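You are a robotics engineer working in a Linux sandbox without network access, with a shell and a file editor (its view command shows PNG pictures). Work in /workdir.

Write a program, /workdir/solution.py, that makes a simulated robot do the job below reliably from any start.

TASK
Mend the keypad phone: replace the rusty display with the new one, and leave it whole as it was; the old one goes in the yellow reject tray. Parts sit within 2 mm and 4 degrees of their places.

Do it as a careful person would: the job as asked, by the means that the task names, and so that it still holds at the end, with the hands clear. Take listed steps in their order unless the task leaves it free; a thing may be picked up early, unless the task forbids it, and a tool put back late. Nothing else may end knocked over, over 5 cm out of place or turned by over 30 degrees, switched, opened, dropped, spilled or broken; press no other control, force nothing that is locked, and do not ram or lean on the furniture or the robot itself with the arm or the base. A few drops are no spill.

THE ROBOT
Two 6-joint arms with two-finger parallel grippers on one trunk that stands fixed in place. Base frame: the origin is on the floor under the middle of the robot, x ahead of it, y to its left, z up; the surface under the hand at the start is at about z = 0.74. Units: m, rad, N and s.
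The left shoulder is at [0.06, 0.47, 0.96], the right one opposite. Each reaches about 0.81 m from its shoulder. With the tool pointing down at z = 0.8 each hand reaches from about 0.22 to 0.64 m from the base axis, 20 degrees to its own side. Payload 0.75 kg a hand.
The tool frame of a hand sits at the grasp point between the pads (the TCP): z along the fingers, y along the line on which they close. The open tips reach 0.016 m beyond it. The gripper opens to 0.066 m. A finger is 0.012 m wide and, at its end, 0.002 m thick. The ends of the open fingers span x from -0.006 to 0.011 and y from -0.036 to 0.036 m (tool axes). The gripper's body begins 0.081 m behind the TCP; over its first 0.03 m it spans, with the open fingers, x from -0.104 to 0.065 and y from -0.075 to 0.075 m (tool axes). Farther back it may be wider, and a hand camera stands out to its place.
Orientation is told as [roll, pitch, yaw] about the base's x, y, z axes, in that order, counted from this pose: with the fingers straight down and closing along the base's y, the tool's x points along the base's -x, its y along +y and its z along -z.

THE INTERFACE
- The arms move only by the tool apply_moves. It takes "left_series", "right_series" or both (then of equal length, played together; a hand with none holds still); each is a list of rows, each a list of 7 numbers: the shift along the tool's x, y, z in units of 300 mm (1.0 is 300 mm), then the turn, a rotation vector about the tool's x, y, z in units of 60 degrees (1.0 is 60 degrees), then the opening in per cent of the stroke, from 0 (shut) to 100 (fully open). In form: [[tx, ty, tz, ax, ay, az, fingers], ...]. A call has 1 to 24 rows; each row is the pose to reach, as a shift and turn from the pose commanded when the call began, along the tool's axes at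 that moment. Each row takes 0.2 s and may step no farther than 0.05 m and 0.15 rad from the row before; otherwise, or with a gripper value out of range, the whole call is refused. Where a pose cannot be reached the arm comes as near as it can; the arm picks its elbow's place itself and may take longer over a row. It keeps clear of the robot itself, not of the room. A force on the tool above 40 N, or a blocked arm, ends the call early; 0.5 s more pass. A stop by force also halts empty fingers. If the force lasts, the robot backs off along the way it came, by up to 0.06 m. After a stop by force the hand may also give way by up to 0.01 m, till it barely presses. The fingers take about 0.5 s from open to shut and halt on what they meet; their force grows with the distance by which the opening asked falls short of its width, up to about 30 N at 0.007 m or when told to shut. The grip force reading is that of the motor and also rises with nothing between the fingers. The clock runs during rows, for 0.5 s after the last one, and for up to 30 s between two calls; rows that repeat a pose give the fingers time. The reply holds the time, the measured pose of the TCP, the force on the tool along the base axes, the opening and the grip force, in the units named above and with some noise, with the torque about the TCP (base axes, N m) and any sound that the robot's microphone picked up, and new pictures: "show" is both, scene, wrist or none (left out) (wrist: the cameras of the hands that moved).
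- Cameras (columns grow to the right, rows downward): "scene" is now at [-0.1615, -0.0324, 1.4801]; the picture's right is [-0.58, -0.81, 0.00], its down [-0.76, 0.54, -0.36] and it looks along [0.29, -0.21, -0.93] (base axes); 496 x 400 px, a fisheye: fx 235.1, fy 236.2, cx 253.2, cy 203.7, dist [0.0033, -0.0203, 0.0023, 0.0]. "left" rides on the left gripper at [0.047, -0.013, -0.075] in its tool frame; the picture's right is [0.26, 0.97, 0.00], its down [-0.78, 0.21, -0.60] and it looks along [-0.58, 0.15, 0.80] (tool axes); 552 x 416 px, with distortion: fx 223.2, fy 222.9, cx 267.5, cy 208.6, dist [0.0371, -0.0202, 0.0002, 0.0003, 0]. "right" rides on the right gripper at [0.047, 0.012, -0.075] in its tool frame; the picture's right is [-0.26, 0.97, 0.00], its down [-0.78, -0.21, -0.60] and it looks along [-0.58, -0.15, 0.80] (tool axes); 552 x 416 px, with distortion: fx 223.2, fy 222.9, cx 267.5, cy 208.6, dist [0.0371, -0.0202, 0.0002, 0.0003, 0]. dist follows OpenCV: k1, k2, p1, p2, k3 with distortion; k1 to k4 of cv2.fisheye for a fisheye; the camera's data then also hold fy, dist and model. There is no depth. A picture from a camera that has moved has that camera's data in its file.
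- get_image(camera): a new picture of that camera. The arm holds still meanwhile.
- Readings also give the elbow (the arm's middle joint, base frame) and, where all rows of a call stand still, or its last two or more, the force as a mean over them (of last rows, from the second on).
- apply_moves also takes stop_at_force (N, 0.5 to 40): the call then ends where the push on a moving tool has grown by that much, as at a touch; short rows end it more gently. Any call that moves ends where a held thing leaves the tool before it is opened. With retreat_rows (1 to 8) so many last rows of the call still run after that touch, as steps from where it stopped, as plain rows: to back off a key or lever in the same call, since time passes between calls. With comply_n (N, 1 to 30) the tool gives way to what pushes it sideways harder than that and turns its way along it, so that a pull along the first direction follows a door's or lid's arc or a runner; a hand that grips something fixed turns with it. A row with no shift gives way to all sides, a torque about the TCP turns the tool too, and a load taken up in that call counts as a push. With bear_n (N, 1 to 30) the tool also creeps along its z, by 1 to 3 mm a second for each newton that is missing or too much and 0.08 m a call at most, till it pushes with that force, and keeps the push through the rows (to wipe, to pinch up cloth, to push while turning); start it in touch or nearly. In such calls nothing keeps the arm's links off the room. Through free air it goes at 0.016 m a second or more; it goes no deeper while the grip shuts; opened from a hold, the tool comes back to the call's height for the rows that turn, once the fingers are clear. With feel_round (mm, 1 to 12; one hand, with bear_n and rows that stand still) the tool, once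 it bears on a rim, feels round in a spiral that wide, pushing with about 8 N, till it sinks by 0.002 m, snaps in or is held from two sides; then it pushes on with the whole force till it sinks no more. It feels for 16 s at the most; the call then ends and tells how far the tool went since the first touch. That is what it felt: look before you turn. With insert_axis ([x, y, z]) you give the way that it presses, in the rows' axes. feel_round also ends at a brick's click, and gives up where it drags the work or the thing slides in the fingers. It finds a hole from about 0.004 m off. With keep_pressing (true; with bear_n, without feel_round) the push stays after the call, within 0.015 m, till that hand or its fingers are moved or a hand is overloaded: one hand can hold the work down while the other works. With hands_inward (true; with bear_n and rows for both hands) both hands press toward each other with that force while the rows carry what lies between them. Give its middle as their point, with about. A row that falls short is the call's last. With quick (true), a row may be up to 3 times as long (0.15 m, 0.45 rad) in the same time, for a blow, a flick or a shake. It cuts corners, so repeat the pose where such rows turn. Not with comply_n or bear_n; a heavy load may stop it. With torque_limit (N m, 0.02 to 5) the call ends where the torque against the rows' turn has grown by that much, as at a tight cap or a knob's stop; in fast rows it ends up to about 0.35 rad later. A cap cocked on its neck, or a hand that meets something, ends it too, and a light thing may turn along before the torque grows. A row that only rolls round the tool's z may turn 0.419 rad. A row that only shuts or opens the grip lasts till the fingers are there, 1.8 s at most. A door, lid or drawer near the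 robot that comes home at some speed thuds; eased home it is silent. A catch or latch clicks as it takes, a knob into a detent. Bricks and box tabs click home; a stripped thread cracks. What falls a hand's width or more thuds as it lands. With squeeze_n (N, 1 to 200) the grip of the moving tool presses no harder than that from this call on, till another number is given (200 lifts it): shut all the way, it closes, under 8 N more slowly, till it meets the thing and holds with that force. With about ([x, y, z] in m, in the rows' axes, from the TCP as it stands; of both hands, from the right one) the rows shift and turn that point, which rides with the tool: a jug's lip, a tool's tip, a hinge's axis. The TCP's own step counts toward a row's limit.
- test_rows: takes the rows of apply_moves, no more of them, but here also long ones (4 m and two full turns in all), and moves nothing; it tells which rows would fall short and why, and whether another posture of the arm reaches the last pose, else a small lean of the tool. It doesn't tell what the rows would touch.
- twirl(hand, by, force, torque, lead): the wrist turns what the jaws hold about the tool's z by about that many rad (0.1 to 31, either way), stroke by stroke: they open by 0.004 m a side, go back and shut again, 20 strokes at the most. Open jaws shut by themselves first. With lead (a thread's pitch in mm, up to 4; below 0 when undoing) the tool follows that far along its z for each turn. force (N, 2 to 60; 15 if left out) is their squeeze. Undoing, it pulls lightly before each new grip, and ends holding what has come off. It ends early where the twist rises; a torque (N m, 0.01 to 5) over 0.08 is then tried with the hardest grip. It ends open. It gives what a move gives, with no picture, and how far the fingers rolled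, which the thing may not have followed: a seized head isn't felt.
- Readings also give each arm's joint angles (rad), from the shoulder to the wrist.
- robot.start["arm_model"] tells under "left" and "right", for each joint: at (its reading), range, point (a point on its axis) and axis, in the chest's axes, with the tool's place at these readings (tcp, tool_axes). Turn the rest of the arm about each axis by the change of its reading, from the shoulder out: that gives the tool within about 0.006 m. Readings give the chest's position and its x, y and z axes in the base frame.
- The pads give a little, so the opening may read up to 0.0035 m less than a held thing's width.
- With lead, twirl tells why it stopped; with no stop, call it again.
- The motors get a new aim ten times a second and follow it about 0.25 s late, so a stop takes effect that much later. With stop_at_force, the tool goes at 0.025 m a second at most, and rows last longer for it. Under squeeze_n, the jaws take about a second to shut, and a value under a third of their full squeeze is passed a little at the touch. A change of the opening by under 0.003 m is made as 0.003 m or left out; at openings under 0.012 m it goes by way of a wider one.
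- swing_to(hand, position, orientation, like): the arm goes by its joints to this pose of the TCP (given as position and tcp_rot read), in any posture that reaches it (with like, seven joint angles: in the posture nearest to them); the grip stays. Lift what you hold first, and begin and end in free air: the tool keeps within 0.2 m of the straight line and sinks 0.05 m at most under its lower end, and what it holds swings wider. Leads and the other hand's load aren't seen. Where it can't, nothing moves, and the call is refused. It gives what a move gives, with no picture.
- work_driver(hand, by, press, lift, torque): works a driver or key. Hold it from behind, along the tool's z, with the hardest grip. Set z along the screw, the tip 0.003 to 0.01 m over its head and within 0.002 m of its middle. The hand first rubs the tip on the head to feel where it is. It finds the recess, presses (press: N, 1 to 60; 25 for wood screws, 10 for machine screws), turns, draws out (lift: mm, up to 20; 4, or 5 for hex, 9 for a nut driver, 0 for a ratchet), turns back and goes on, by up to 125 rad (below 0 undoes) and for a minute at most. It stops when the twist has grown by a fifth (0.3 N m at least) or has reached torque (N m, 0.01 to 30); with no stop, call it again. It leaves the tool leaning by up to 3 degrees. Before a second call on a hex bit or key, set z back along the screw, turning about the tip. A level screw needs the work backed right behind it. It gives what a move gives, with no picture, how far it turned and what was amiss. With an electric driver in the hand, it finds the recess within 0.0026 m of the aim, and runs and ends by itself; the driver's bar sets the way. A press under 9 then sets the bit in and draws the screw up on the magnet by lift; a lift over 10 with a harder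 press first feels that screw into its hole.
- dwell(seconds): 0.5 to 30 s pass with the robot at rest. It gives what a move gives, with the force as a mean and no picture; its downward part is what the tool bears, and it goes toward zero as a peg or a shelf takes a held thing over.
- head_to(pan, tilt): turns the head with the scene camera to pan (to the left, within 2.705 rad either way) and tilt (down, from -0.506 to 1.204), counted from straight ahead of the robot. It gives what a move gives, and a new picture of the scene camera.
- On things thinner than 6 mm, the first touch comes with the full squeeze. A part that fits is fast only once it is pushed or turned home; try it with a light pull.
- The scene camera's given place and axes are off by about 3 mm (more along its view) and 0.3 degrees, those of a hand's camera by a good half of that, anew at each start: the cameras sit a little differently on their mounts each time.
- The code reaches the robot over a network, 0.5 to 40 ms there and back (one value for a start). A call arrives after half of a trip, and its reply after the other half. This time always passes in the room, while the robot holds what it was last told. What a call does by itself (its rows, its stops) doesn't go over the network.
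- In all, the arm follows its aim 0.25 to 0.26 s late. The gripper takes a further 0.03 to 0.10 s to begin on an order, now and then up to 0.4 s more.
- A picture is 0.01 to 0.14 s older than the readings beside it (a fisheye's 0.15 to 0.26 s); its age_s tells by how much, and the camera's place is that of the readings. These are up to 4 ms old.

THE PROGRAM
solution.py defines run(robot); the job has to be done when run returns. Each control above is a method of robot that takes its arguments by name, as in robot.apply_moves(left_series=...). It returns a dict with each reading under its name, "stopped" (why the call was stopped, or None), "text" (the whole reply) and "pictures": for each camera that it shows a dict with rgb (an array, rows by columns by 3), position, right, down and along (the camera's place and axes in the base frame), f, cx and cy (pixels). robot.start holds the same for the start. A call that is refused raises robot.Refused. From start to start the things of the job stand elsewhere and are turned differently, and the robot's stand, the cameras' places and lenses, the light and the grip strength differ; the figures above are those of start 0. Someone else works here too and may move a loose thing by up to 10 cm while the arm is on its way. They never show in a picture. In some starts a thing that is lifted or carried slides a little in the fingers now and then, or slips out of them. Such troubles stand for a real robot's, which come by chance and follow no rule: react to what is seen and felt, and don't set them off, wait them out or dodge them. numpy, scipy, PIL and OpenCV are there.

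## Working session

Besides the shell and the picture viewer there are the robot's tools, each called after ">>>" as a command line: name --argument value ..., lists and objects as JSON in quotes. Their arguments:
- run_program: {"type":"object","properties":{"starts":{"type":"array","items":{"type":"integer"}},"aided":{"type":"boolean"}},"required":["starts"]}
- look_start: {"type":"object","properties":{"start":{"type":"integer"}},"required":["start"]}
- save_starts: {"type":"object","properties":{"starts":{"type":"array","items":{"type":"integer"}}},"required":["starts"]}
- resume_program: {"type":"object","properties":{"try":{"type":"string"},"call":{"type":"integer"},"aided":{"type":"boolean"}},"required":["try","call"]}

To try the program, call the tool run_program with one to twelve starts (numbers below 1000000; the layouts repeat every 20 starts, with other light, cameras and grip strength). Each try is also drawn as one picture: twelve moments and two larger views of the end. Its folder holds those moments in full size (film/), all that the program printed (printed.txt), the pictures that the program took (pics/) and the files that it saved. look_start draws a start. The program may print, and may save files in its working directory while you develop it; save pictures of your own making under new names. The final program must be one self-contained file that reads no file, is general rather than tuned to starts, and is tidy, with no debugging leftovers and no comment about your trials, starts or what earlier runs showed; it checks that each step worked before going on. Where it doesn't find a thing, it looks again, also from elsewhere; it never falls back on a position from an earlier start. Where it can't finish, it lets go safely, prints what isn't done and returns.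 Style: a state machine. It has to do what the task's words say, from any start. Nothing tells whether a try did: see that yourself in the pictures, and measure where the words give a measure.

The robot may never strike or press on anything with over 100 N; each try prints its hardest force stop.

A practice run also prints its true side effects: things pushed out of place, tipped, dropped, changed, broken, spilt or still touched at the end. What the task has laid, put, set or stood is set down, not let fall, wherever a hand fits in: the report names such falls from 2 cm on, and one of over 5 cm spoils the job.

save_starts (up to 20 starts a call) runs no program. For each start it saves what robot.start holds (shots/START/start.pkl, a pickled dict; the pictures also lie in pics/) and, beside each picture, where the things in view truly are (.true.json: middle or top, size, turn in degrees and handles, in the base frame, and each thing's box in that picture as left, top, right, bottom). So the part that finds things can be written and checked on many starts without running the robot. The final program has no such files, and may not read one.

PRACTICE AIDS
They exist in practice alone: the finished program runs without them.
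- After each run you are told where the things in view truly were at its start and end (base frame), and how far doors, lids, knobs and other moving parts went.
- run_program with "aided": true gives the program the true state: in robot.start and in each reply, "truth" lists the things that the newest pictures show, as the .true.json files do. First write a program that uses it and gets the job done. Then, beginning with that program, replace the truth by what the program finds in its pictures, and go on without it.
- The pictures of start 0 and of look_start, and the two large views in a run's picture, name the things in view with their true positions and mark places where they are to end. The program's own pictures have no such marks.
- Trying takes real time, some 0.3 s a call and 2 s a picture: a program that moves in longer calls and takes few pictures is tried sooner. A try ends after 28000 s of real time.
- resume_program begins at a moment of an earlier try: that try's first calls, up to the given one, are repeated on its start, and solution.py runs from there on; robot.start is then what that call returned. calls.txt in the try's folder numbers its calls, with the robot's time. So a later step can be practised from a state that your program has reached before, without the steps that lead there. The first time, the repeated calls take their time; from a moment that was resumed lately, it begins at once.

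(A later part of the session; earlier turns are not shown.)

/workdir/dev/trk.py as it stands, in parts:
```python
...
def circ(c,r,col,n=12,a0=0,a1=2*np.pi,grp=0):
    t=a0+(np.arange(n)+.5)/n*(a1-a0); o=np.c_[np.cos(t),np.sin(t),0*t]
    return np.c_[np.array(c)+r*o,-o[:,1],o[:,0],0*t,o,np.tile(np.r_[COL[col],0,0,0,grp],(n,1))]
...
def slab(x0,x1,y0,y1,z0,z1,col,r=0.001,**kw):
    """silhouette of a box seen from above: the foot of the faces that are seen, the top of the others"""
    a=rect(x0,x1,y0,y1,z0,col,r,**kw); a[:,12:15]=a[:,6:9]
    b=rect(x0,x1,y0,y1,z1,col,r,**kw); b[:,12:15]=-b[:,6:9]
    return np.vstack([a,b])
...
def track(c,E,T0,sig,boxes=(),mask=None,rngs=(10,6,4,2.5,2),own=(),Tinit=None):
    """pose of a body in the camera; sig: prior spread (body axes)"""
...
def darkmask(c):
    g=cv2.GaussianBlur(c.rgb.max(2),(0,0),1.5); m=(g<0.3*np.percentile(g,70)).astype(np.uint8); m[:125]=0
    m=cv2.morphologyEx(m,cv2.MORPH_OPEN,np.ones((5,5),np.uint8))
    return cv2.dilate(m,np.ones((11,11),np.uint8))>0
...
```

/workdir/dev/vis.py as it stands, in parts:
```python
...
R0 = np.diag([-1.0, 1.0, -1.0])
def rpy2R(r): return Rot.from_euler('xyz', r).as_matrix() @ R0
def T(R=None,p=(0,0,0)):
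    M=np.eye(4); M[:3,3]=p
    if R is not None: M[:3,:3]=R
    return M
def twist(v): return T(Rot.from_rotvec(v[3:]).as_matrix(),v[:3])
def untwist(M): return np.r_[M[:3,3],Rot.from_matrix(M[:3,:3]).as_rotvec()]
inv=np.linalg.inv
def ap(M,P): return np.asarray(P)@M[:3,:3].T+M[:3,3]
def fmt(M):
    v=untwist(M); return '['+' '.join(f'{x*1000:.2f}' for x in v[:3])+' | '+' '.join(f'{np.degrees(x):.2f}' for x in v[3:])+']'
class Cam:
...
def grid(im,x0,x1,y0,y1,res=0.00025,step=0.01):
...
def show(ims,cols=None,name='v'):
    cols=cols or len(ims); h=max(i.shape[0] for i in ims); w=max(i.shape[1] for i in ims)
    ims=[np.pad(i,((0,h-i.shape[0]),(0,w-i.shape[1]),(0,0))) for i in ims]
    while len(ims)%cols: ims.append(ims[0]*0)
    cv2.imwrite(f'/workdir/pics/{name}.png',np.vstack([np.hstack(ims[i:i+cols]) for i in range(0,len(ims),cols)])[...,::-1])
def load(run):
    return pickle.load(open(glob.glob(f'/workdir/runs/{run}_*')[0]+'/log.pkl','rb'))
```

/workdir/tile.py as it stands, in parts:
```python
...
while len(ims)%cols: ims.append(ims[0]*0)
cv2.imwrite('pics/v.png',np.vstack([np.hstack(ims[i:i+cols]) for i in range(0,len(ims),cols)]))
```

```bash
cd /workdir; cat > dev/kin.py <<'E'
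from vis import *
class Kin:
    def __init__(s,start,side):
        m=start['arm_model'][side]; J=[0,1,3,4,5,6]
        s.at=np.array(m['at'])[J]; s.pt=np.array(m['point'])[J]+start['chest position']; s.ax=np.array(m['axis'])[J]; s.ax/=np.linalg.norm(s.ax,axis=1)[:,None]
        U,_,V=np.linalg.svd(np.array(m['tool_axes']).T); s.T0=T(U@V,np.array(m['tcp'])+start['chest position'])
    def fk(s,q,jac=False):
        M=np.eye(4); A=[];P=[]
        for a,p,d in zip(s.ax,s.pt,q-s.at):
            A.append(M[:3,:3]@a); P.append(ap(M,p)); R=Rot.from_rotvec(a*d).as_matrix(); M=M@T(R,p-R@p)
        M=M@s.T0
        if not jac: return M
        A=np.array(A); return M,np.vstack([np.cross(A,M[:3,3]-np.array(P)).T,A.T])
    def ik(s,Tt,q):
        q=np.array(q,float)
        for i in range(20):
            M,J=s.fk(q,True); e=np.r_[Tt[:3,3]-M[:3,3],Rot.from_matrix(Tt[:3,:3]@M[:3,:3].T).as_rotvec()]
            q+=np.linalg.solve(J.T@J+1e-6*np.eye(6),J.T@e)
            if np.abs(e).max()<1e-7: break
        return q
def Tread(rep,side): return T(rpy2R(rep[side+'_tcp_rot']),rep[side+'_position'])
def qread(rep,side): return np.array(rep[side+'_joint angles'])[[0,1,3,4,5,6]]
E
cat > /tmp/a.py <<'E'
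import sys; sys.path.insert(0,'/workdir/dev')
from kin import *
import matplotlib; matplotlib.use('Agg'); import matplotlib.pyplot as plt
st=pickle.load(open('shots/10/start.pkl','rb')); K=Kin(st,'right')
L=[l for l in load('007') if l[0]=='s']
Q=np.array([qread(l[3],'right') for l in L]); Q2=np.array([K.ik(Tread(l[3],'right'),q) for l,q in zip(L,Q)]); C=np.array([K.ik(T(l[2],l[1]),q) for l,q in zip(L,Q)])
print((Q2-Q).mean(0),(Q2-Q).std(0))
f,a=plt.subplots(6,2,figsize=(16,11))
for j in range(6):
    a[j,0].plot(C[:,j]*1000,'.-');a[j,0].plot(Q[:,j]*1000,'.-');a[j,0].plot(Q2[:,j]*1000,'.-');a[j,1].plot((Q-C)[:,j]*1000,'.-');a[j,1].grid()
plt.tight_layout();plt.savefig('pics/v.png',dpi=90)
E
python3 /tmp/a.py
```

```text
Traceback (most recent call last):
  File "/tmp/a.py", line 3, in <module>
    import matplotlib; matplotlib.use('Agg'); import matplotlib.pyplot as plt
    ^^^^^^^^^^^^^^^^^
ModuleNotFoundError: No module named 'matplotlib'
```

View /workdir/pics/v.png

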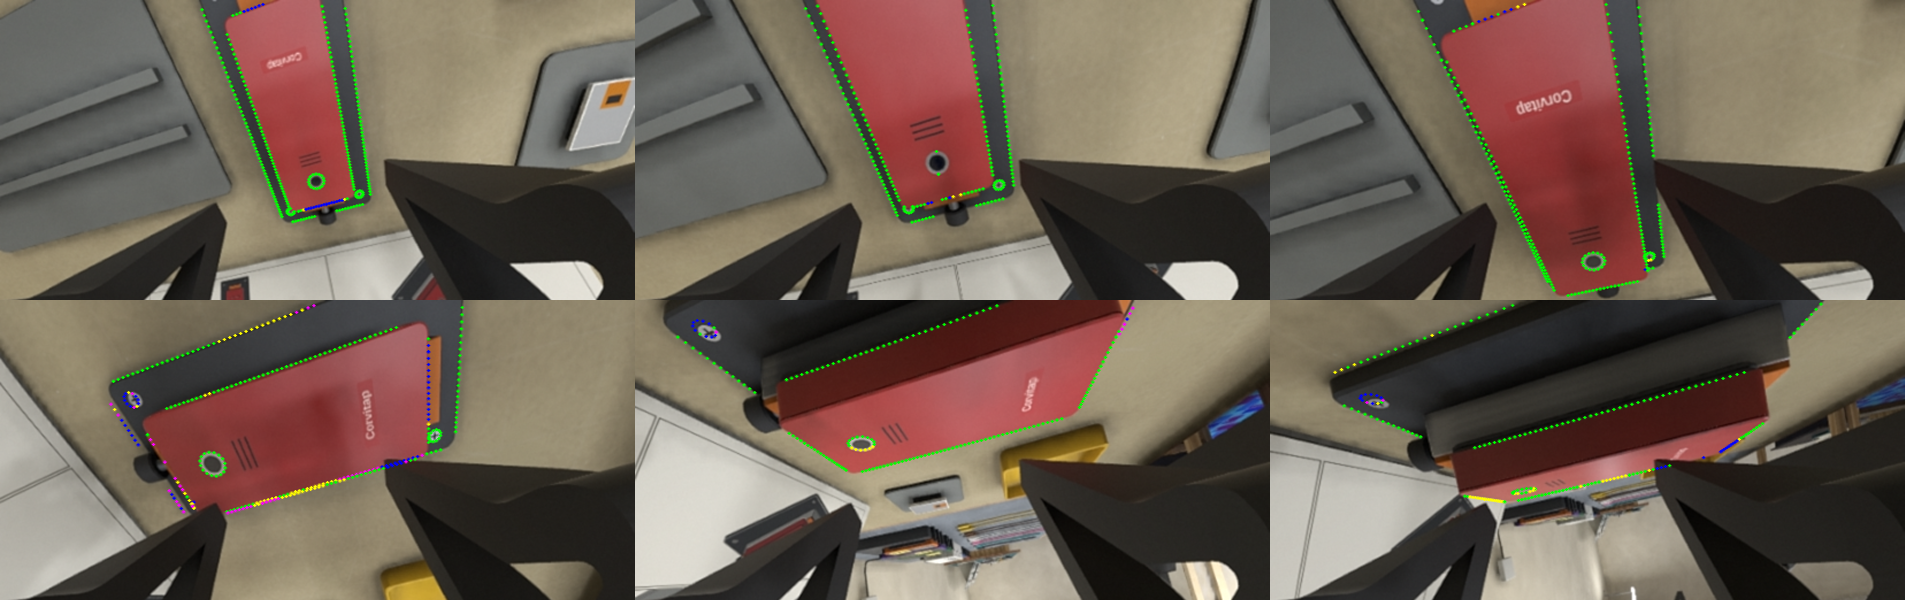

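```bash
cd /workdir; cat >> dev/vis.py <<'E'
def plot(ys,w=750,h=160,xs=None,title=''):
    im=np.full((h,w,3),255,np.uint8); a=np.concatenate([np.ravel(y) for y in ys]); lo,hi=np.nanmin(a),np.nanmax(a); hi=max(hi,lo+1e-9)
    for t in np.linspace(lo,hi,5):
        r=int(h-8-(t-lo)/(hi-lo)*(h-20)); cv2.line(im,(45,r),(w,r),(225,225,225)); cv2.putText(im,f'{t:.1f}',(0,r+4),0,.35,(0,0,0))
    for y,col in zip(ys,[(0,0,220),(220,0,0),(0,150,0),(200,120,0),(150,0,150),(0,0,0)]):
        x=np.arange(len(y)) if xs is None else np.array(xs); P=np.c_[48+(x-x.min())/(np.ptp(x)+1e-9)*(w-55),h-8-(np.array(y)-lo)/(hi-lo)*(h-20)].astype(np.int32)
        if xs is None: cv2.polylines(im,[P],False,col,1,cv2.LINE_AA)
        for p in P: cv2.circle(im,tuple(map(int,p)),1,col,-1)
    cv2.putText(im,title,(60,12),0,.4,(0,0,0)); return im
E
python3 - <<'E'
s=open('/tmp/a.py').read().split('f,a=')[0].replace("import matplotlib; matplotlib.use('Agg'); import matplotlib.pyplot as plt","")
s+="show(sum([[plot([C[:,j]*1000,Q[:,j]*1000,Q2[:,j]*1000]),plot([(Q-C)[:,j]*1000])] for j in range(6)],[]),2)"
exec(s)
E
```

```text
[-0.0004  0.0006 -0.0011 -0.      0.0004 -0.0006] [0.0006 0.0007 0.0012 0.0007 0.001  0.001 ]
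```

View /workdir/pics/v.png

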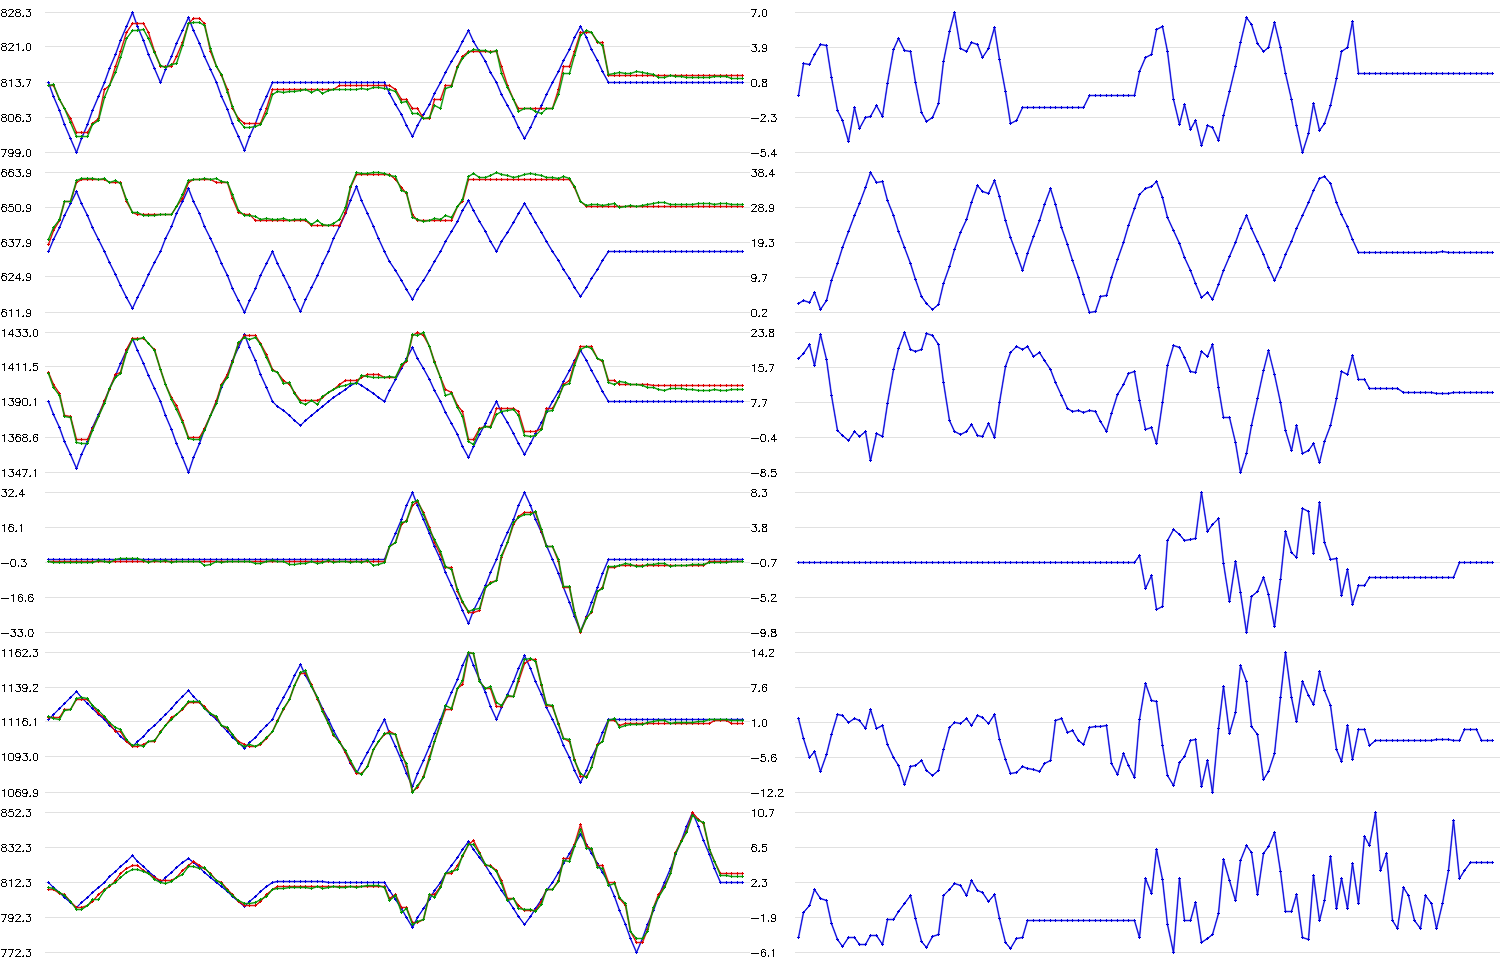

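```bash
cd /workdir; cat > /tmp/a.py <<'E'
import sys; sys.path.insert(0,'/workdir/dev')
from trk import *; from kin import *
d0=dict(px0=-.090,px1=.090,py=.0425,pz=.006,sx0=-.078,sx1=.078,sy=.033,sr=.0034,cz=.0455,cz0=.030,lx=.0385,lr=.0055,cy=.025)
def model(d,key=None):
    E=[slab(d['px0'],d['px1'],-d['py'],d['py'],0,d['pz'],'dark',.007,nx=60,ny=26),
       slab(-.058,.058,-d['cy'],d['cy'],d['cz0'],d['cz'],'red',.005,nx=50,ny=20),circ((d['lx'],0,d['cz']),d['lr'],'notred',16)]
    E+=[circ((x,y,d['pz']),d['sr'],'bright') for x in (d['sx0'],d['sx1']) for y in (-d['sy'],d['sy'])]
    return np.vstack(E),[((-.057,.057,-.024,.024,.031,.045),0),((-.07,.07,-.019,.019,.007,.03),0),((.07,.092,-.008,.008,.02,.036),0)]
st=pickle.load(open('shots/10/start.pkl','rb')); K=Kin(st,'right')
W=T(p=[.385,-.11,.74]); E,own=model(d0); Ec=W@twist(np.array([0,.006,.002,.036,.005,-.01]))@inv(W)
for l in load('007'):
    if l[0]!='t': continue
    c=Cam(l[2]['pictures']['right']); T0=inv(Ec@c.T)@W
    Tb,info=track(c,E,T0,[.01]*3+[.06]*3,mask=darkmask(c),own=own,rngs=(10,6,4,3,2))
    Tr=Tread(l[2],'right'); mount=inv(Tr)@c.T
    Tt=W@inv(Tb)@inv(mount); q=qread(l[2],'right')
    print(fmt(T(Tt[:3,:3]@Tr[:3,:3].T,Tt[:3,3]-Tr[:3,3])),round(info['good'],2),((K.ik(Tt,q)-K.ik(Tr,q))*1000).round(1),fmt(mount))
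E
python3 /tmp/a.py
```

```text
[-2.13 2.50 1.02 | 1.52 -0.04 -0.52] 0.92 [ -0.6 -12.8  19.6  20.1 -26.6  -1.1] [46.69 11.86 -76.49 | -25.71 -33.28 100.74]
[-2.49 3.05 0.65 | 1.64 -0.68 -0.35] 0.93 [  3.3 -17.8  30.5  12.8 -41.6   3.4] [47.00 11.92 -75.98 | -25.65 -33.30 100.80]
[-1.40 3.00 0.63 | 1.59 -0.33 -0.51] 0.92 [  0.2 -12.3  20.4  17.  -32.2   0.9] [46.92 12.00 -75.99 | -25.77 -33.31 100.78]
[-0.85 2.90 -0.11 | 1.55 0.29 -0.73] 0.87 [ -3.8  -5.2  10.   25.3 -21.2  -3.7] [46.77 12.16 -76.20 | -25.71 -33.40 100.77]
[-1.09 2.84 0.06 | 1.63 0.31 -0.65] 0.91 [ -4.   -6.6  12.   26.6 -22.4  -5.4] [46.84 12.14 -76.16 | -25.68 -33.31 100.78]
[-1.62 3.06 0.27 | 1.62 -0.24 -0.38] 0.93 [  0.1 -11.7  20.7  18.1 -32.6  -1.6] [46.81 11.97 -76.18 | -25.68 -33.33 100.82]
[-1.28 3.62 1.18 | 1.81 -0.20 -0.48] 0.96 [ -0.9 -12.3  18.4  21.7 -31.5  -2.8] [47.01 11.85 -75.89 | -25.69 -33.34 100.69]
[-0.21 3.04 -0.34 | 1.52 0.63 -0.83] 0.85 [ -6.3  -0.3   1.8  30.  -12.9  -6.4] [47.00 11.85 -76.53 | -25.66 -33.30 100.69]
[-1.49 2.75 0.14 | 1.61 -0.18 -0.55] 0.92 [ -0.9 -11.1  20.1  19.5 -31.5  -0.8] [46.69 12.20 -76.18 | -25.68 -33.38 100.74]
[-1.39 3.12 0.18 | 1.63 -0.08 -0.54] 0.92 [ -1.2  -9.8  17.1  20.9 -28.8  -1.5] [46.81 12.06 -76.14 | -25.71 -33.27 100.79]
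[-1.72 2.94 0.42 | 1.69 -0.16 -0.49] 0.96 [ -0.8 -12.2  21.1  20.8 -32.1  -2.1] [46.66 12.03 -76.11 | -25.65 -33.36 100.75]
[-1.30 2.81 0.54 | 1.73 0.07 -0.59] 0.97 [ -2.9 -10.3  17.4  24.9 -28.2  -4.8] [46.88 11.81 -75.97 | -25.69 -33.34 100.72]
[-0.89 3.04 0.03 | 1.59 0.21 -0.67] 0.86 [ -3.4  -6.1  11.1  24.8 -22.6  -3.8] [46.83 11.91 -76.18 | -25.69 -33.31 100.75]
[-0.62 2.75 0.44 | 1.87 0.37 -0.64] 0.97 [ -6.3  -7.3  12.9  31.9 -24.  -11.6] [46.76 12.24 -76.39 | -25.72 -33.32 100.77]
[-1.45 3.09 -0.03 | 1.62 -0.18 -0.53] 0.9 [ -0.6 -10.2  19.   19.7 -31.5  -0.8] [47.11 12.17 -76.41 | -25.65 -33.36 100.72]
[-1.76 2.88 -0.11 | 1.66 -0.10 -0.48] 0.93 [ -1.  -11.4  20.7  20.4 -31.8  -1.3] [46.69 11.98 -76.16 | -25.65 -33.31 100.73]
[-1.56 3.04 0.13 | 1.67 -0.03 -0.50] 0.94 [ -1.4 -10.3  18.3  22.  -29.8  -2.8] [47.05 11.75 -76.14 | -25.79 -33.32 100.78]
[-1.29 3.14 0.21 | 1.69 -0.08 -0.53] 0.92 [ -1.7 -10.2  18.1  22.1 -30.   -3.2] [47.01 11.75 -76.24 | -25.68 -33.24 100.77]
[-1.80 3.32 0.21 | 1.60 -0.29 -0.51] 0.9 [  0.9 -11.6  20.7  17.8 -32.8   1.1] [46.74 11.78 -76.15 | -25.72 -33.30 100.70]
[-0.84 2.74 0.10 | 1.53 0.28 -0.70] 0.88 [ -3.8  -5.7   9.9  24.7 -20.5  -3.3] [46.86 12.16 -75.88 | -25.75 -33.37 100.77]
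[-1.55 3.21 -0.30 | 1.61 0.11 -0.55] 0.9 [ -1.7  -7.5  14.9  23.5 -26.5  -3.2] [46.61 11.77 -76.36 | -25.72 -33.38 100.79]
[-1.65 3.26 0.24 | 1.69 -0.06 -0.62] 0.95 [ -0.9 -10.3  18.2  22.1 -30.1  -0.7] [46.61 11.40 -76.24 | -25.64 -33.25 100.71]
[-1.74 2.96 0.15 | 1.59 -0.26 -0.50] 0.93 [  0.3 -11.8  21.3  17.9 -32.8   0.4] [46.96 11.98 -76.30 | -25.74 -33.36 100.75]
[-1.26 3.03 -0.08 | 1.59 -0.24 -0.38] 0.93 [ -0.5 -10.1  18.9  18.2 -32.   -2.5] [47.09 12.00 -76.49 | -25.67 -33.38 100.79]
[-1.64 3.29 0.25 | 1.61 -0.22 -0.50] 0.92 [  0.3 -10.8  19.1  18.7 -31.4   0. ] [46.85 11.66 -76.20 | -25.70 -33.31 100.81]
```

```bash
cd /workdir; cat > dev/ctl.py <<'E'
import sys; sys.path.insert(0,'/workdir/dev')
from trk import *; from kin import *
LOG=[]; STEPS=[]
def dump(): pickle.dump(LOG,open('log.pkl','wb')); pickle.dump(STEPS,open('steps.pkl','wb'))
def pose(p,rpy=(0,0,0)): return T(rpy2R(rpy),p)
def diff(A,B): return T(A[:3,:3]@B[:3,:3].T,A[:3,3]-B[:3,3])
class Arm:
    def __init__(s,robot,side,start=None):
        s.r=robot; s.side=side; start=start or robot.start; s.K=Kin(start,side); s.take(start); s.g=100.; s.E=np.eye(4); s.aim=s.T.copy(); s.qa=s.q.copy()
        s.lag=np.array([[-3,3,-2,-4,-6,-3],[4,32,20,4,2,3]])/1000.   # reading - aim when going up / down
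    def take(s,rep):
        s.rep=rep; s.T=Tread(rep,s.side); s.qr=qread(rep,s.side); s.q=s.K.ik(s.T,s.qr); s.w=rep[s.side+'_width']; s.f=np.array(rep[s.side+'_force'])
    def swing(s,Tt):
        rep=s.r.swing_to(hand=s.side,position=[float(x) for x in Tt[:3,3]],orientation=[float(x) for x in Rot.from_matrix(Tt[:3,:3]@R0).as_euler('xyz')])
        s.take(rep); s.aim=Tt.copy(); s.qa=s.K.ik(Tt,s.q)
    def send(s,Q,g=None,**kw):
        if g is not None: s.g=g
        Ts=[s.K.fk(q) for q in Q]; V=[untwist(inv(s.aim)@M) for M in Ts]
        rows=[[*map(float,v[:3]/0.3),*map(float,v[3:]/(np.pi/3)),float(s.g)] for v in V]
        q0=s.q.copy(); qa0=s.qa.copy(); rep=s.r.apply_moves(**{s.side+'_series':rows},**kw); s.take(rep); s.aim=Ts[-1]; s.qa=np.array(Q[-1])
        STEPS.append((s.side,q0,qa0,np.array(Q),s.q.copy(),s.qr,s.f,rep[s.side+'_wrist_torque'],s.w))
        extra=[l for l in rep['text'].split('\n') if not l.startswith(('left_','right_','clock','chest','head'))]
        if rep['stopped'] or extra: print('  !!',rep['stopped'],extra)
        return q0
    def true(s): return s.E@s.T
    def move(s,Tt,step=0.025,learn=True,tol=0.0007,**kw):
        Tr=inv(s.E)@Tt; d=untwist(diff(Tr,s.T)); n=max(1,int(np.ceil(max(np.linalg.norm(d[:3])/step,np.linalg.norm(d[3:])/0.1))))
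        assert np.linalg.norm(Tr[:3,3]-0.2*Tr[:3,2]-s.K.pt[1])<0.603
        Q=[]; q=s.q; off=s.q-s.qa; ref=s.q.copy()
        for i in range(1,n+1):
            q=s.K.ik(T(Rot.from_rotvec(d[3:]*i/n).as_matrix()@s.T[:3,:3],s.T[:3,3]+d[:3]*i/n),q); e=q-ref
            off=np.where(e>tol,s.lag[0],np.where(e<-tol,s.lag[1],off)); ref=np.where(np.abs(e)>tol,q,ref); Q.append(ref-off)
        for i in range(0,n,24): q0=s.send(Q[i:i+24],**kw)
        if learn and n==1:
            m=s.q-q0; o=s.q-s.qa
            for j in range(6):
                if abs(e[j])>tol:
                    k=int(e[j]<0)
                    if m[j]*np.sign(e[j])>0.0012: s.lag[k,j]+=0.4*(o[j]-s.lag[k,j])
                    else: s.lag[k,j]-=np.sign(e[j])*0.0006
    def settle(s,Tt,tol=0.0005,n=10,**kw):
        for i in range(n):
            d=untwist(diff(Tt,s.true()))
            if np.linalg.norm(d[:3])<tol and np.linalg.norm(d[3:])<tol*12: break
            s.move(Tt,**kw)
        print('  settle',i,fmt(diff(s.true(),Tt)))
    def grip(s,w,rows=2,**kw): s.send([s.qa]*rows,g=w/0.066*100,**kw)
    def say(s,tag=''): print(tag,s.side,'t',s.rep['clock'],fmt(s.true()@T(R0)),'lag',((s.q-s.qa)*1000).round(0),'f',s.f,'w',s.w,'gf',s.rep[s.side+'_finger_force'])
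    def pic(s,tag=''):
        rep=dict(s.rep); rep.update(s.r.get_image(camera=s.side)); rep['E']=s.E.copy(); LOG.append((tag,s.side,rep)); s.c=Cam(rep['pictures'][s.side]); s.truth=rep.get('truth'); return s.c
    def tell(s):
        for t in s.truth or []:
            if any(k in t['name'] for k in ['plug','lead','phone','leaflet','box','parts','reject']): continue
            print('     ',{k:v for k,v in t.items()})
E
cat > solution.py <<'E'
import sys; sys.path.insert(0,'/workdir/dev')
from ctl import *
def run(robot):
  try:
    R=Arm(robot,'right'); L=Arm(robot,'left')
    L.swing(pose([0.3,0.3,1.0])); R.swing(pose([0.385,-0.11,0.88]))
    W=T(p=[.385,-.11,.79]); R.E=W@twist(np.array([-.0013,.004,0,.029,0,-.009]))@inv(W)
    R.settle(pose([0.385,-0.11,0.82])); R.say(); R.pic('a')
    R.move(pose([0.385,-0.11,0.80]),step=.005); R.say(); R.settle(pose([0.385,-0.11,0.791])); R.pic('b')
    R.grip(0); R.say(); R.pic('c')
    for z in np.arange(0.794,0.85,0.004):
        R.send([R.K.ik(T(p=[0,0,.004])@R.aim,R.qa)]); R.say()
        if R.true()[2,3]>0.82: break
    R.pic('d'); R.tell()
    R.move(pose([0.385,-0.11,0.86])); R.pic('e')
    R.move(pose([0.355,-0.395,0.84])); R.pic('e')
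    R.settle(pose([0.355,-0.395,0.79]),tol=.001)
    for z in np.arange(0.786,0.768,-0.002):
        R.move(pose([0.355,-0.395,z]),learn=False); R.say()
    R.pic('f'); R.tell()
    R.grip(0.062); R.say(); R.pic('g'); R.tell()
    R.move(pose([0.355,-0.395,0.84])); R.pic('h'); R.tell()
    for p,rpy in [([0.385,-0.11,0.88],(0,0,0)),([0.40,-0.11,0.82],(0,0,0)),([0.385,-0.09,0.82],(0,0,1.57)),([0.385,-0.115,0.82],(0,-.7,1.57)),([0.385,-0.11,0.86],(0,0,0))]:
        R.move(pose(p,rpy)); R.pic('v')
    R.tell(); print(R.lag)
  finally: dump()
E
```

```text
(no output)
```

>>> run_program --starts '[10]' --aided true

```text
start 10: the program ran to its end; ended at 52 s after 62 calls; force stops 0; side effects: none; picture: runs/008_start10/film.png
truly, at the start (base frame, m): new display middle [0.443, 0.103, 0.757], turned -95.0 degrees; front shell middle [0.385, -0.11, 0.771], turned -90.0 degrees; battery cover middle [0.385, -0.11, 0.778], turned -90.0 degrees; rejects top [0.305, 0.08, 0.744], turned -87.0 degrees; yellow reject tray middle [0.305, 0.08, 0.751], turned -87.0 degrees; parts board middle [0.443, 0.103, 0.747], turned -94.0 degrees; parts board middle [0.355, -0.31, 0.747], turned -90.0 degrees; leaflet middle [0.61, -0.123, 0.873], turned -90.0 degrees; yellow small plug middle [0.431, 0.354, 0.744], turned -90.0 degrees; yellow lead middle [0.289, 0.375, 0.742]; orange keypad phone middle [0.546, 0.328, 0.772], turned -90.0 degrees; yellow wide plug middle [0.431, 0.396, 0.744], turned -90.0 degrees; purple phone middle [0.567, 0.416, 0.772], turned -90.0 degrees
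truly, at the end (base frame, m): new display middle [0.443, 0.103, 0.757], turned -95.0 degrees; blue battery middle [0.369, -0.11, 0.782], turned -90.0 degrees; front shell middle [0.385, -0.11, 0.771], turned -90.0 degrees; inner chassis middle [0.385, -0.11, 0.779], turned -90.0 degrees; battery cover middle [0.359, -0.4, 0.763], turned -90.0 degrees; rejects top [0.305, 0.08, 0.744], turned -87.0 degrees; leaflet middle [0.61, -0.123, 0.873], turned -90.0 degrees; parts board middle [0.355, -0.31, 0.747], turned -90.0 degrees; yellow reject tray middle [0.305, 0.08, 0.751], turned -87.0 degrees; parts board middle [0.443, 0.103, 0.747], turned -94.0 degrees; yellow lead middle [0.289, 0.375, 0.742]; yellow small plug middle [0.431, 0.354, 0.744], turned -90.0 degrees; yellow wide plug middle [0.431, 0.396, 0.744], turned -90.0 degrees; brown pin plug middle [0.435, 0.472, 0.744], turned -90.0 degrees; orange keypad phone middle [0.546, 0.328, 0.772], turned -90.0 degrees; purple phone middle [0.567, 0.416, 0.772], turned -90.0 degrees
64], 'size': [0.05, 0.116, 0.016], 'yaw': -91.0, 'tilt': 1, 'foot_top_z': [0.755, 0.773]}
  !! None ["right joints allow a turn about the tool's z of: [2.793, -3.316]"]
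 right t 37.1 [354.50 -394.35 768.63 | -0.06 -0.02 0.40] lag [-3.  5. -3.  2.  5. -4.] f [0.7 0.1 1.7] w 0.0621 gf 0.1
      {'name': 'new display', 'centre': [0.443, 0.103, 0.757], 'size': [0.038, 0.046, 0.004], 'yaw': -95.0, 'tilt': 0, 'foot_top_z': [0.755, 0.759]}
      {'name': 'front shell', 'centre': [0.385, -0.11, 0.771], 'size': [0.05, 0.116, 0.011], 'yaw': -90.0, 'tilt': 0, 'foot_top_z': [0.766, 0.777]}
      {'name': 'battery cover', 'centre': [0.359, -0.4, 0.763], 'size': [0.05, 0.116, 0.016], 'yaw': -90.0, 'tilt': 0, 'foot_top_z': [0.755, 0.771]}
  !! None ["right joints allow a turn about the tool's z of: [2.793, -3.316]"]
      {'name': 'new display', 'centre': [0.443, 0.103, 0.757], 'size': [0.038, 0.046, 0.004], 'yaw': -95.0, 'tilt': 0, 'foot_top_z': [0.755, 0.759]}
      {'name': 'front shell', 'centre': [0.385, -0.11, 0.771], 'size': [0.05, 0.116, 0.011], 'yaw': -90.0, 'tilt': 0, 'foot_top_z': [0.766, 0.777]}
      {'name': 'battery cover', 'centre': [0.359, -0.4, 0.763], 'size': [0.05, 0.116, 0.016], 'yaw': -90.0, 'tilt': 0, 'foot_top_z': [0.755, 0.771]}
  !! None ["right joints allow a turn about the tool's z of: [2.094, -3.84]"]
  !! None ["right joints allow a turn about the tool's z of: [2.094, -3.84]"]
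  !! None ["right joints allow a turn about the tool's z of: [3.665, -2.269]"]
  !! None ["right joints allow a turn about the tool's z of: [4.887, -1.222]"]
  !! None ["right joints allow a turn about the tool's z of: [2.094, -3.84]"]
      {'name': 'new display', 'centre': [0.443, 0.103, 0.757], 'size': [0.038, 0.046, 0.004], 'yaw': -95.0, 'tilt': 0, 'foot_top_z': [0.755, 0.759]}
      {'name': 'blue battery', 'centre': [0.369, -0.11, 0.782], 'size': [0.034, 0.053, 0.005], 'yaw': -90.0, 'tilt': 0, 'foot_top_z': [0.779, 0.785]}
      {'name': 'front shell', 'centre': [0.385, -0.11, 0.771], 'size': [0.05, 0.116, 0.011], 'yaw': -90.0, 'tilt': 0, 'foot_top_z': [0.766, 0.777]}
      {'name': 'inner chassis', 'centre': [0.385, -0.11, 0.779], 'size': [0.046, 0.112, 0.01], 'yaw': -90.0, 'tilt': 0, 'foot_top_z': [0.774, 0.784]}
      {'name': 'battery cover', 'centre': [0.359, -0.4, 0.763], 'size': [0.05, 0.116, 0.016], 'yaw': -90.0, 'tilt': 0, 'foot_top_z': [0.755, 0.771]}
[[-0.0064  0.0076 -0.0043 -0.0037 -0.0023 -0.0013]
 [ 0.0025  0.0364  0.0109  0.0041  0.0035  0.0013]]
```

```bash
cd /workdir; sed -i "s/startswith(('left_','right_',/startswith(('left_','right_','left joints','right joints',/" dev/ctl.py; grep -v "joints allow" runs/008_start10/printed.txt | grep -v "'name'" | cut -c1-200; python3 - <<'E'
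import sys; sys.path.insert(0,'/workdir/dev')
from vis import *
L=load('008'); print([l[0] for l in L])
show([L[i][2]['pictures']['right']['rgb'][:300] for i in (1,2,3,6,8,9,10,11,12)],3)
E
```

```text
  settle 9 [0.06 -0.57 -0.52 | -0.06 0.11 -0.11]
 right t 10.6 [385.06 -110.57 819.48 | -0.06 0.11 -0.11] lag [-7. 37. -2.  7.  1. -4.] f [ 1.1  3.  -2.1] w 0.066 gf 0.1
 right t 11.9 [383.17 -109.17 799.31 | -0.40 -0.02 0.29] lag [-1.  7. -4.  0.  5. -0.] f [1.  0.7 0.9] w 0.066 gf 0.1
  settle 5 [0.06 -0.34 -0.23 | -0.06 -0.12 -0.00]
 right t 16.8 [383.60 -106.50 793.59 | 0.63 -0.12 -0.00] lag [ 7. 31. -5.  4. -6.  2.] f [4.4 5.8 0.7] w 0.0492 gf 32.9
 right t 17.5 [383.39 -106.64 794.98 | 0.63 -0.24 0.05] lag [  8.  34.  -0.   2. -15.   2.] f [ 5.   7.5 -2.4] w 0.0492 gf 32.9
 right t 18.3 [383.29 -107.07 795.97 | 0.75 -0.24 0.17] lag [  7.  38.   5.   3. -25.  -1.] f [ 5.9  9.4 -6. ] w 0.0492 gf 33.2
 right t 19.0 [383.09 -107.58 803.36 | 0.74 -0.29 -0.01] lag [  7.  29.   7.   3. -20.   2.] f [ 1.9  3.1 -0.9] w 0.0492 gf 33.3
 right t 19.8 [382.25 -112.04 805.63 | 0.00 0.34 -0.10] lag [ 2. 31. 11.  2. -8.  0.] f [ 0.9  0.4 -2.2] w 0.0492 gf 33.1
 right t 20.6 [381.04 -113.37 806.79 | -0.63 0.80 -0.20] lag [ 3. 38.  8.  0.  1.  3.] f [-1.3  0.7 -1.4] w 0.0492 gf 33.1
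 right t 21.3 [380.73 -113.85 809.78 | -0.63 0.80 -0.20] lag [ 3. 38. 13.  0. -3.  3.] f [-0.9 -0.2 -1.7] w 0.0492 gf 32.7
 right t 22.0 [380.63 -114.07 813.78 | -0.63 0.80 -0.09] lag [ 3. 37. 14.  0. -4.  1.] f [-0.1 -0.1 -2.3] w 0.0492 gf 32.5
 right t 22.8 [380.53 -114.67 817.56 | -0.74 0.80 -0.09] lag [ 3. 36. 16. -1. -4.  2.] f [-1.  -0.1 -1.9] w 0.0492 gf 33.0
 right t 23.5 [380.63 -114.50 821.87 | -0.74 0.91 -0.08] lag [ 3. 37. 14.  0. -1.  1.] f [ 0.2 -0.2 -2. ] w 0.0492 gf 33.4
  settle 1 [0.80 0.41 0.33 | -0.17 -0.30 0.05]
 right t 29.3 [355.50 -394.28 786.44 | 0.29 -0.17 -0.23] lag [ 2.  6. -4.  3.  0. -1.] f [0.6 0.2 0.9] w 0.0492 gf 33.2
 right t 30.1 [355.60 -394.62 784.63 | 0.29 -0.40 -0.24] lag [ 1.  4. -0.  9. -4. -2.] f [-0.3  0.   1.6] w 0.0492 gf 32.5
 right t 30.8 [354.70 -394.35 782.43 | 0.06 -0.01 0.06] lag [-5.  6. 12.  6. -3. -2.] f [-3.  -0.7 -0.1] w 0.0492 gf 33.0
 right t 31.5 [355.80 -394.42 781.03 | -0.11 0.11 0.06] lag [ 5.  7.  6.  2. 12.  1.] f [-1.7 -0.3  0.9] w 0.0492 gf 33.0
 right t 32.3 [355.40 -394.56 779.12 | 0.17 -0.17 -0.23] lag [ 2.  4. -4.  0.  3.  2.] f [ 0.6 -0.4  0.2] w 0.0492 gf 33.2
 right t 33.0 [355.60 -394.61 777.32 | 0.17 -0.41 0.05] lag [ 2.  2. -1.  6. -1. -1.] f [ 0.9 -0.3  0.6] w 0.0492 gf 32.7
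 right t 33.7 [355.69 -395.44 774.90 | -0.06 -0.24 0.11] lag [ 2.  4. 11.  1.  2. -1.] f [-2.2  0.   1.6] w 0.0492 gf 32.6
 right t 34.5 [355.60 -394.98 772.81 | 0.06 -0.12 -0.23] lag [ 1.  5. 11. -3.  4.  2.] f [-2.1 -0.5  1.2] w 0.0492 gf 33.5
 right t 35.2 [356.10 -394.84 771.21 | 0.17 -0.30 0.16] lag [ 0.  4. -4.  7.  2. -5.] f [ 0.5 -0.1  1.1] w 0.0492 gf 32.9
 right t 35.9 [354.69 -395.06 768.91 | 0.06 0.10 0.17] lag [-7.  5. -4.  7.  8. -8.] f [ 1.2 -1.   1.7] w 0.0492 gf 33.3
 right t 37.1 [354.50 -394.35 768.63 | -0.06 -0.02 0.40] lag [-3.  5. -3.  2.  5. -4.] f [0.7 0.1 1.7] w 0.0621 gf 0.1
[[-0.0064  0.0076 -0.0043 -0.0037 -0.0023 -0.0013]
 [ 0.0025  0.0364  0.0109  0.0041  0.0035  0.0013]]
['a', 'b', 'c', 'd', 'e', 'e', 'f', 'g', 'h', 'v', 'v', 'v', 'v', 'v']
```

View /workdir/pics/v.png

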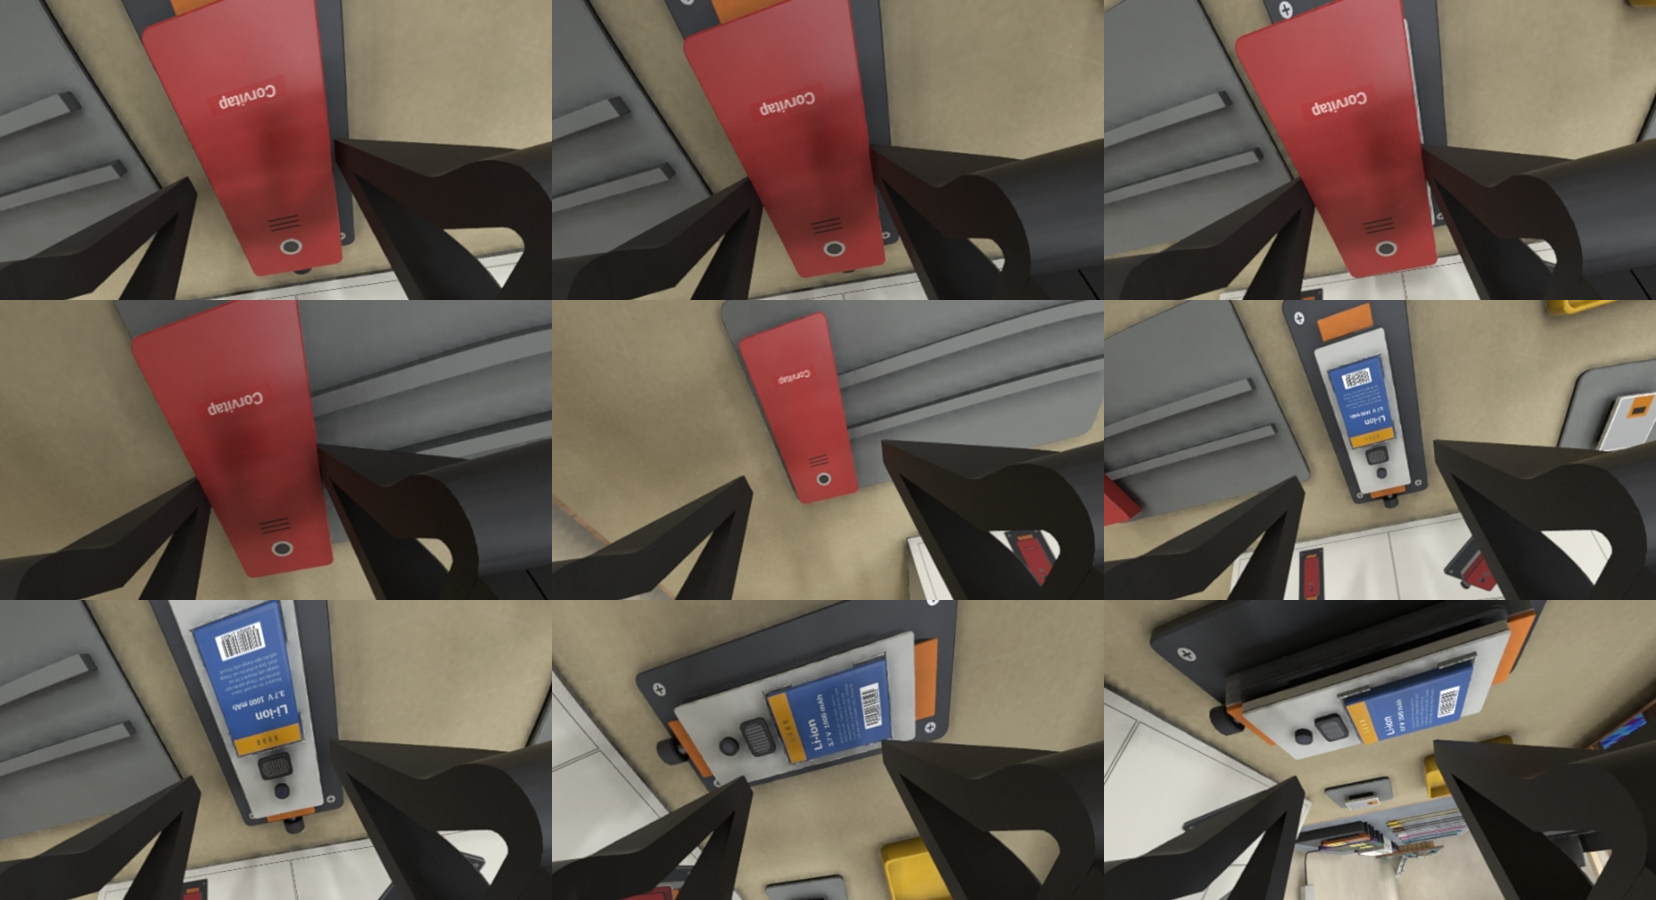

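```bash
cd /workdir; tail -3 runs/008_start10/calls.txt; cat > solution.py <<'E'
import sys; sys.path.insert(0,'/workdir/dev')
from ctl import *
def views(R,x,dz=0):
    for p,rpy in [([0.385,-0.11,0.86],(0,0,0)),([0.36,-0.11,0.805+dz],(0,0,0)),([0.425,-0.11,0.805+dz],(0,0.25,0)),([0.40,-0.085,0.805+dz],(0,0.1,1.57)),([0.385,-0.115,0.805+dz],(0,-.7,1.57)),([0.385,-0.11,0.86],(0,0,0))]:
        R.move(pose(p,rpy)); R.pic(x)
    R.tell()
def carry(R,name,x,ztip,w,y,zfoot):
    R.grip(w+0.014); R.move(pose([x,-0.11,ztip+0.036])); R.settle(pose([x,-0.11,ztip+0.026])); R.pic(name+'_a')
    R.move(pose([x,-0.11,ztip+0.019]),step=.004); R.settle(pose([x,-0.11,ztip+0.016]),n=5); R.say('at'); R.pic(name+'_b')
    R.grip(0); R.say('shut'); R.pic(name+'_c'); z0=R.true()[2,3]
    for z in range(20):
        R.send([R.K.ik(T(p=[0,0,.004])@R.aim,R.qa)]); R.say()
        if R.true()[2,3]>z0+0.012: break
    R.pic(name+'_d'); R.tell()
    R.move(pose([x,-0.11,0.85])); R.pic(name+'_e')
    R.move(pose([0.355,y,0.84])); R.pic(name+'_e')
    zt=z0-zfoot+0.755
    R.settle(pose([0.355,y,zt+0.01]),tol=.001)
    for z in np.arange(zt+0.006,zt-0.0031,-0.003):
        R.move(pose([0.355,y,z]),learn=False)
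    R.say('down'); R.pic(name+'_f')
    R.grip(w+0.01); R.pic(name+'_g')
    R.move(pose([0.355,y,0.82])); R.pic(name+'_h'); R.tell()
def run(robot):
  try:
    print(robot.start.keys())
    st=pickle.load(open('/workdir/shots/10/start.pkl','rb')); st={**st,**robot.start}
    R=Arm(robot,'right',st); R.g=100; R.swing(pose([0.385,-0.11,0.85]))
    W=T(p=[.385,-.11,.79]); R.E=W@twist(np.array([-.0003,.0003,0,.029,0,-.009]))@inv(W)
    views(R,'v1')
    carry(R,'bat',0.369,0.7800,0.034,-0.335,0.779)
    views(R,'v2')
    carry(R,'cha',0.385,0.7755,0.046,-0.28,0.774)
    views(R,'v3',-0.005)
  finally: dump()
E
```

```text
60 48.2 s get_image
61 52.1 s apply_moves
62 52.1 s get_image
```

>>> resume_program --try "008_start10" --call 61 --aided true

```text
start 10: the program ran to its end; ended at 154 s after 119 calls; force stops 0; side effects: none; picture: runs/009_start10/film.png
truly, at the start (base frame, m): new display middle [0.443, 0.103, 0.757], turned -95.0 degrees; front shell middle [0.385, -0.11, 0.771], turned -90.0 degrees; battery cover middle [0.385, -0.11, 0.778], turned -90.0 degrees; rejects top [0.305, 0.08, 0.744], turned -87.0 degrees; yellow reject tray middle [0.305, 0.08, 0.751], turned -87.0 degrees; parts board middle [0.443, 0.103, 0.747], turned -94.0 degrees; parts board middle [0.355, -0.31, 0.747], turned -90.0 degrees; leaflet middle [0.61, -0.123, 0.873], turned -90.0 degrees; yellow small plug middle [0.431, 0.354, 0.744], turned -90.0 degrees; yellow lead middle [0.289, 0.375, 0.742]; orange keypad phone middle [0.546, 0.328, 0.772], turned -90.0 degrees; yellow wide plug middle [0.431, 0.396, 0.744], turned -90.0 degrees; purple phone middle [0.567, 0.416, 0.772], turned -90.0 degrees
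truly, at the end (base frame, m): new display middle [0.443, 0.103, 0.757], turned -95.0 degrees; phone board middle [0.385, -0.11, 0.775], turned -90.0 degrees; blue battery middle [0.356, -0.336, 0.758], turned -91.0 degrees; front shell middle [0.385, -0.11, 0.771], turned -90.0 degrees; inner chassis middle [0.354, -0.282, 0.76], turned -89.0 degrees; battery cover middle [0.359, -0.4, 0.763], turned -90.0 degrees; rejects top [0.305, 0.08, 0.744], turned -87.0 degrees; leaflet middle [0.61, -0.123, 0.873], turned -90.0 degrees; yellow reject tray middle [0.305, 0.08, 0.751], turned -87.0 degrees; parts board middle [0.355, -0.31, 0.747], turned -90.0 degrees; parts board middle [0.443, 0.103, 0.747], turned -94.0 degrees; yellow lead middle [0.289, 0.375, 0.742]; yellow small plug middle [0.431, 0.354, 0.744], turned -90.0 degrees; yellow wide plug middle [0.431, 0.396, 0.744], turned -90.0 degrees; brown pin plug middle [0.435, 0.472, 0.744], turned -90.0 degrees; orange keypad phone middle [0.546, 0.328, 0.772], turned -90.0 degrees
'size': [0.038, 0.046, 0.004], 'yaw': -95.0, 'tilt': 0, 'foot_top_z': [0.755, 0.759]}
      {'name': 'blue battery', 'centre': [0.356, -0.336, 0.758], 'size': [0.034, 0.053, 0.005], 'yaw': -91.0, 'tilt': 0, 'foot_top_z': [0.755, 0.76]}
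      {'name': 'front shell', 'centre': [0.385, -0.11, 0.771], 'size': [0.05, 0.116, 0.011], 'yaw': -90.0, 'tilt': 0, 'foot_top_z': [0.766, 0.777]}
      {'name': 'inner chassis', 'centre': [0.38, -0.116, 0.792], 'size': [0.046, 0.112, 0.01], 'yaw': -89.0, 'tilt': 1, 'foot_top_z': [0.786, 0.798]}
      {'name': 'battery cover', 'centre': [0.359, -0.4, 0.763], 'size': [0.05, 0.116, 0.016], 'yaw': -90.0, 'tilt': 0, 'foot_top_z': [0.755, 0.771]}
  settle 1 [0.36 -0.10 0.65 | -0.06 -0.13 0.11]
down right t 136.6 [353.76 -279.88 768.65 | 0.29 -0.02 0.40] lag [-5.  2.  3.  4. -2. -9.] f [-0.6 -0.1  0.8] w 0.045 gf 33.0
      {'name': 'new display', 'centre': [0.443, 0.103, 0.757], 'size': [0.038, 0.046, 0.004], 'yaw': -95.0, 'tilt': 0, 'foot_top_z': [0.755, 0.759]}
      {'name': 'blue battery', 'centre': [0.356, -0.336, 0.758], 'size': [0.034, 0.053, 0.005], 'yaw': -91.0, 'tilt': 0, 'foot_top_z': [0.755, 0.76]}
      {'name': 'front shell', 'centre': [0.385, -0.11, 0.771], 'size': [0.05, 0.116, 0.011], 'yaw': -90.0, 'tilt': 0, 'foot_top_z': [0.766, 0.777]}
      {'name': 'inner chassis', 'centre': [0.354, -0.282, 0.76], 'size': [0.046, 0.112, 0.01], 'yaw': -89.0, 'tilt': 0, 'foot_top_z': [0.755, 0.765]}
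      {'name': 'battery cover', 'centre': [0.359, -0.4, 0.763], 'size': [0.05, 0.116, 0.016], 'yaw': -90.0, 'tilt': 0, 'foot_top_z': [0.755, 0.771]}
      {'name': 'rusty display', 'centre': [0.406, -0.11, 0.771], 'size': [0.038, 0.046, 0.004], 'yaw': -90.0, 'tilt': 0, 'foot_top_z': [0.769, 0.773]}
      {'name': 'new display', 'centre': [0.443, 0.103, 0.757], 'size': [0.038, 0.046, 0.004], 'yaw': -95.0, 'tilt': 0, 'foot_top_z': [0.755, 0.759]}
      {'name': 'blue battery', 'centre': [0.356, -0.336, 0.758], 'size': [0.034, 0.053, 0.005], 'yaw': -91.0, 'tilt': 0, 'foot_top_z': [0.755, 0.76]}
      {'name': 'front shell', 'centre': [0.385, -0.11, 0.771], 'size': [0.05, 0.116, 0.011], 'yaw': -90.0, 'tilt': 0, 'foot_top_z': [0.766, 0.777]}
      {'name': 'inner chassis', 'centre': [0.354, -0.282, 0.76], 'size': [0.046, 0.112, 0.01], 'yaw': -89.0, 'tilt': 0, 'foot_top_z': [0.755, 0.765]}
      {'name': 'battery cover', 'centre': [0.359, -0.4, 0.763], 'size': [0.05, 0.116, 0.016], 'yaw': -90.0, 'tilt': 0, 'foot_top_z': [0.755, 0.771]}
```

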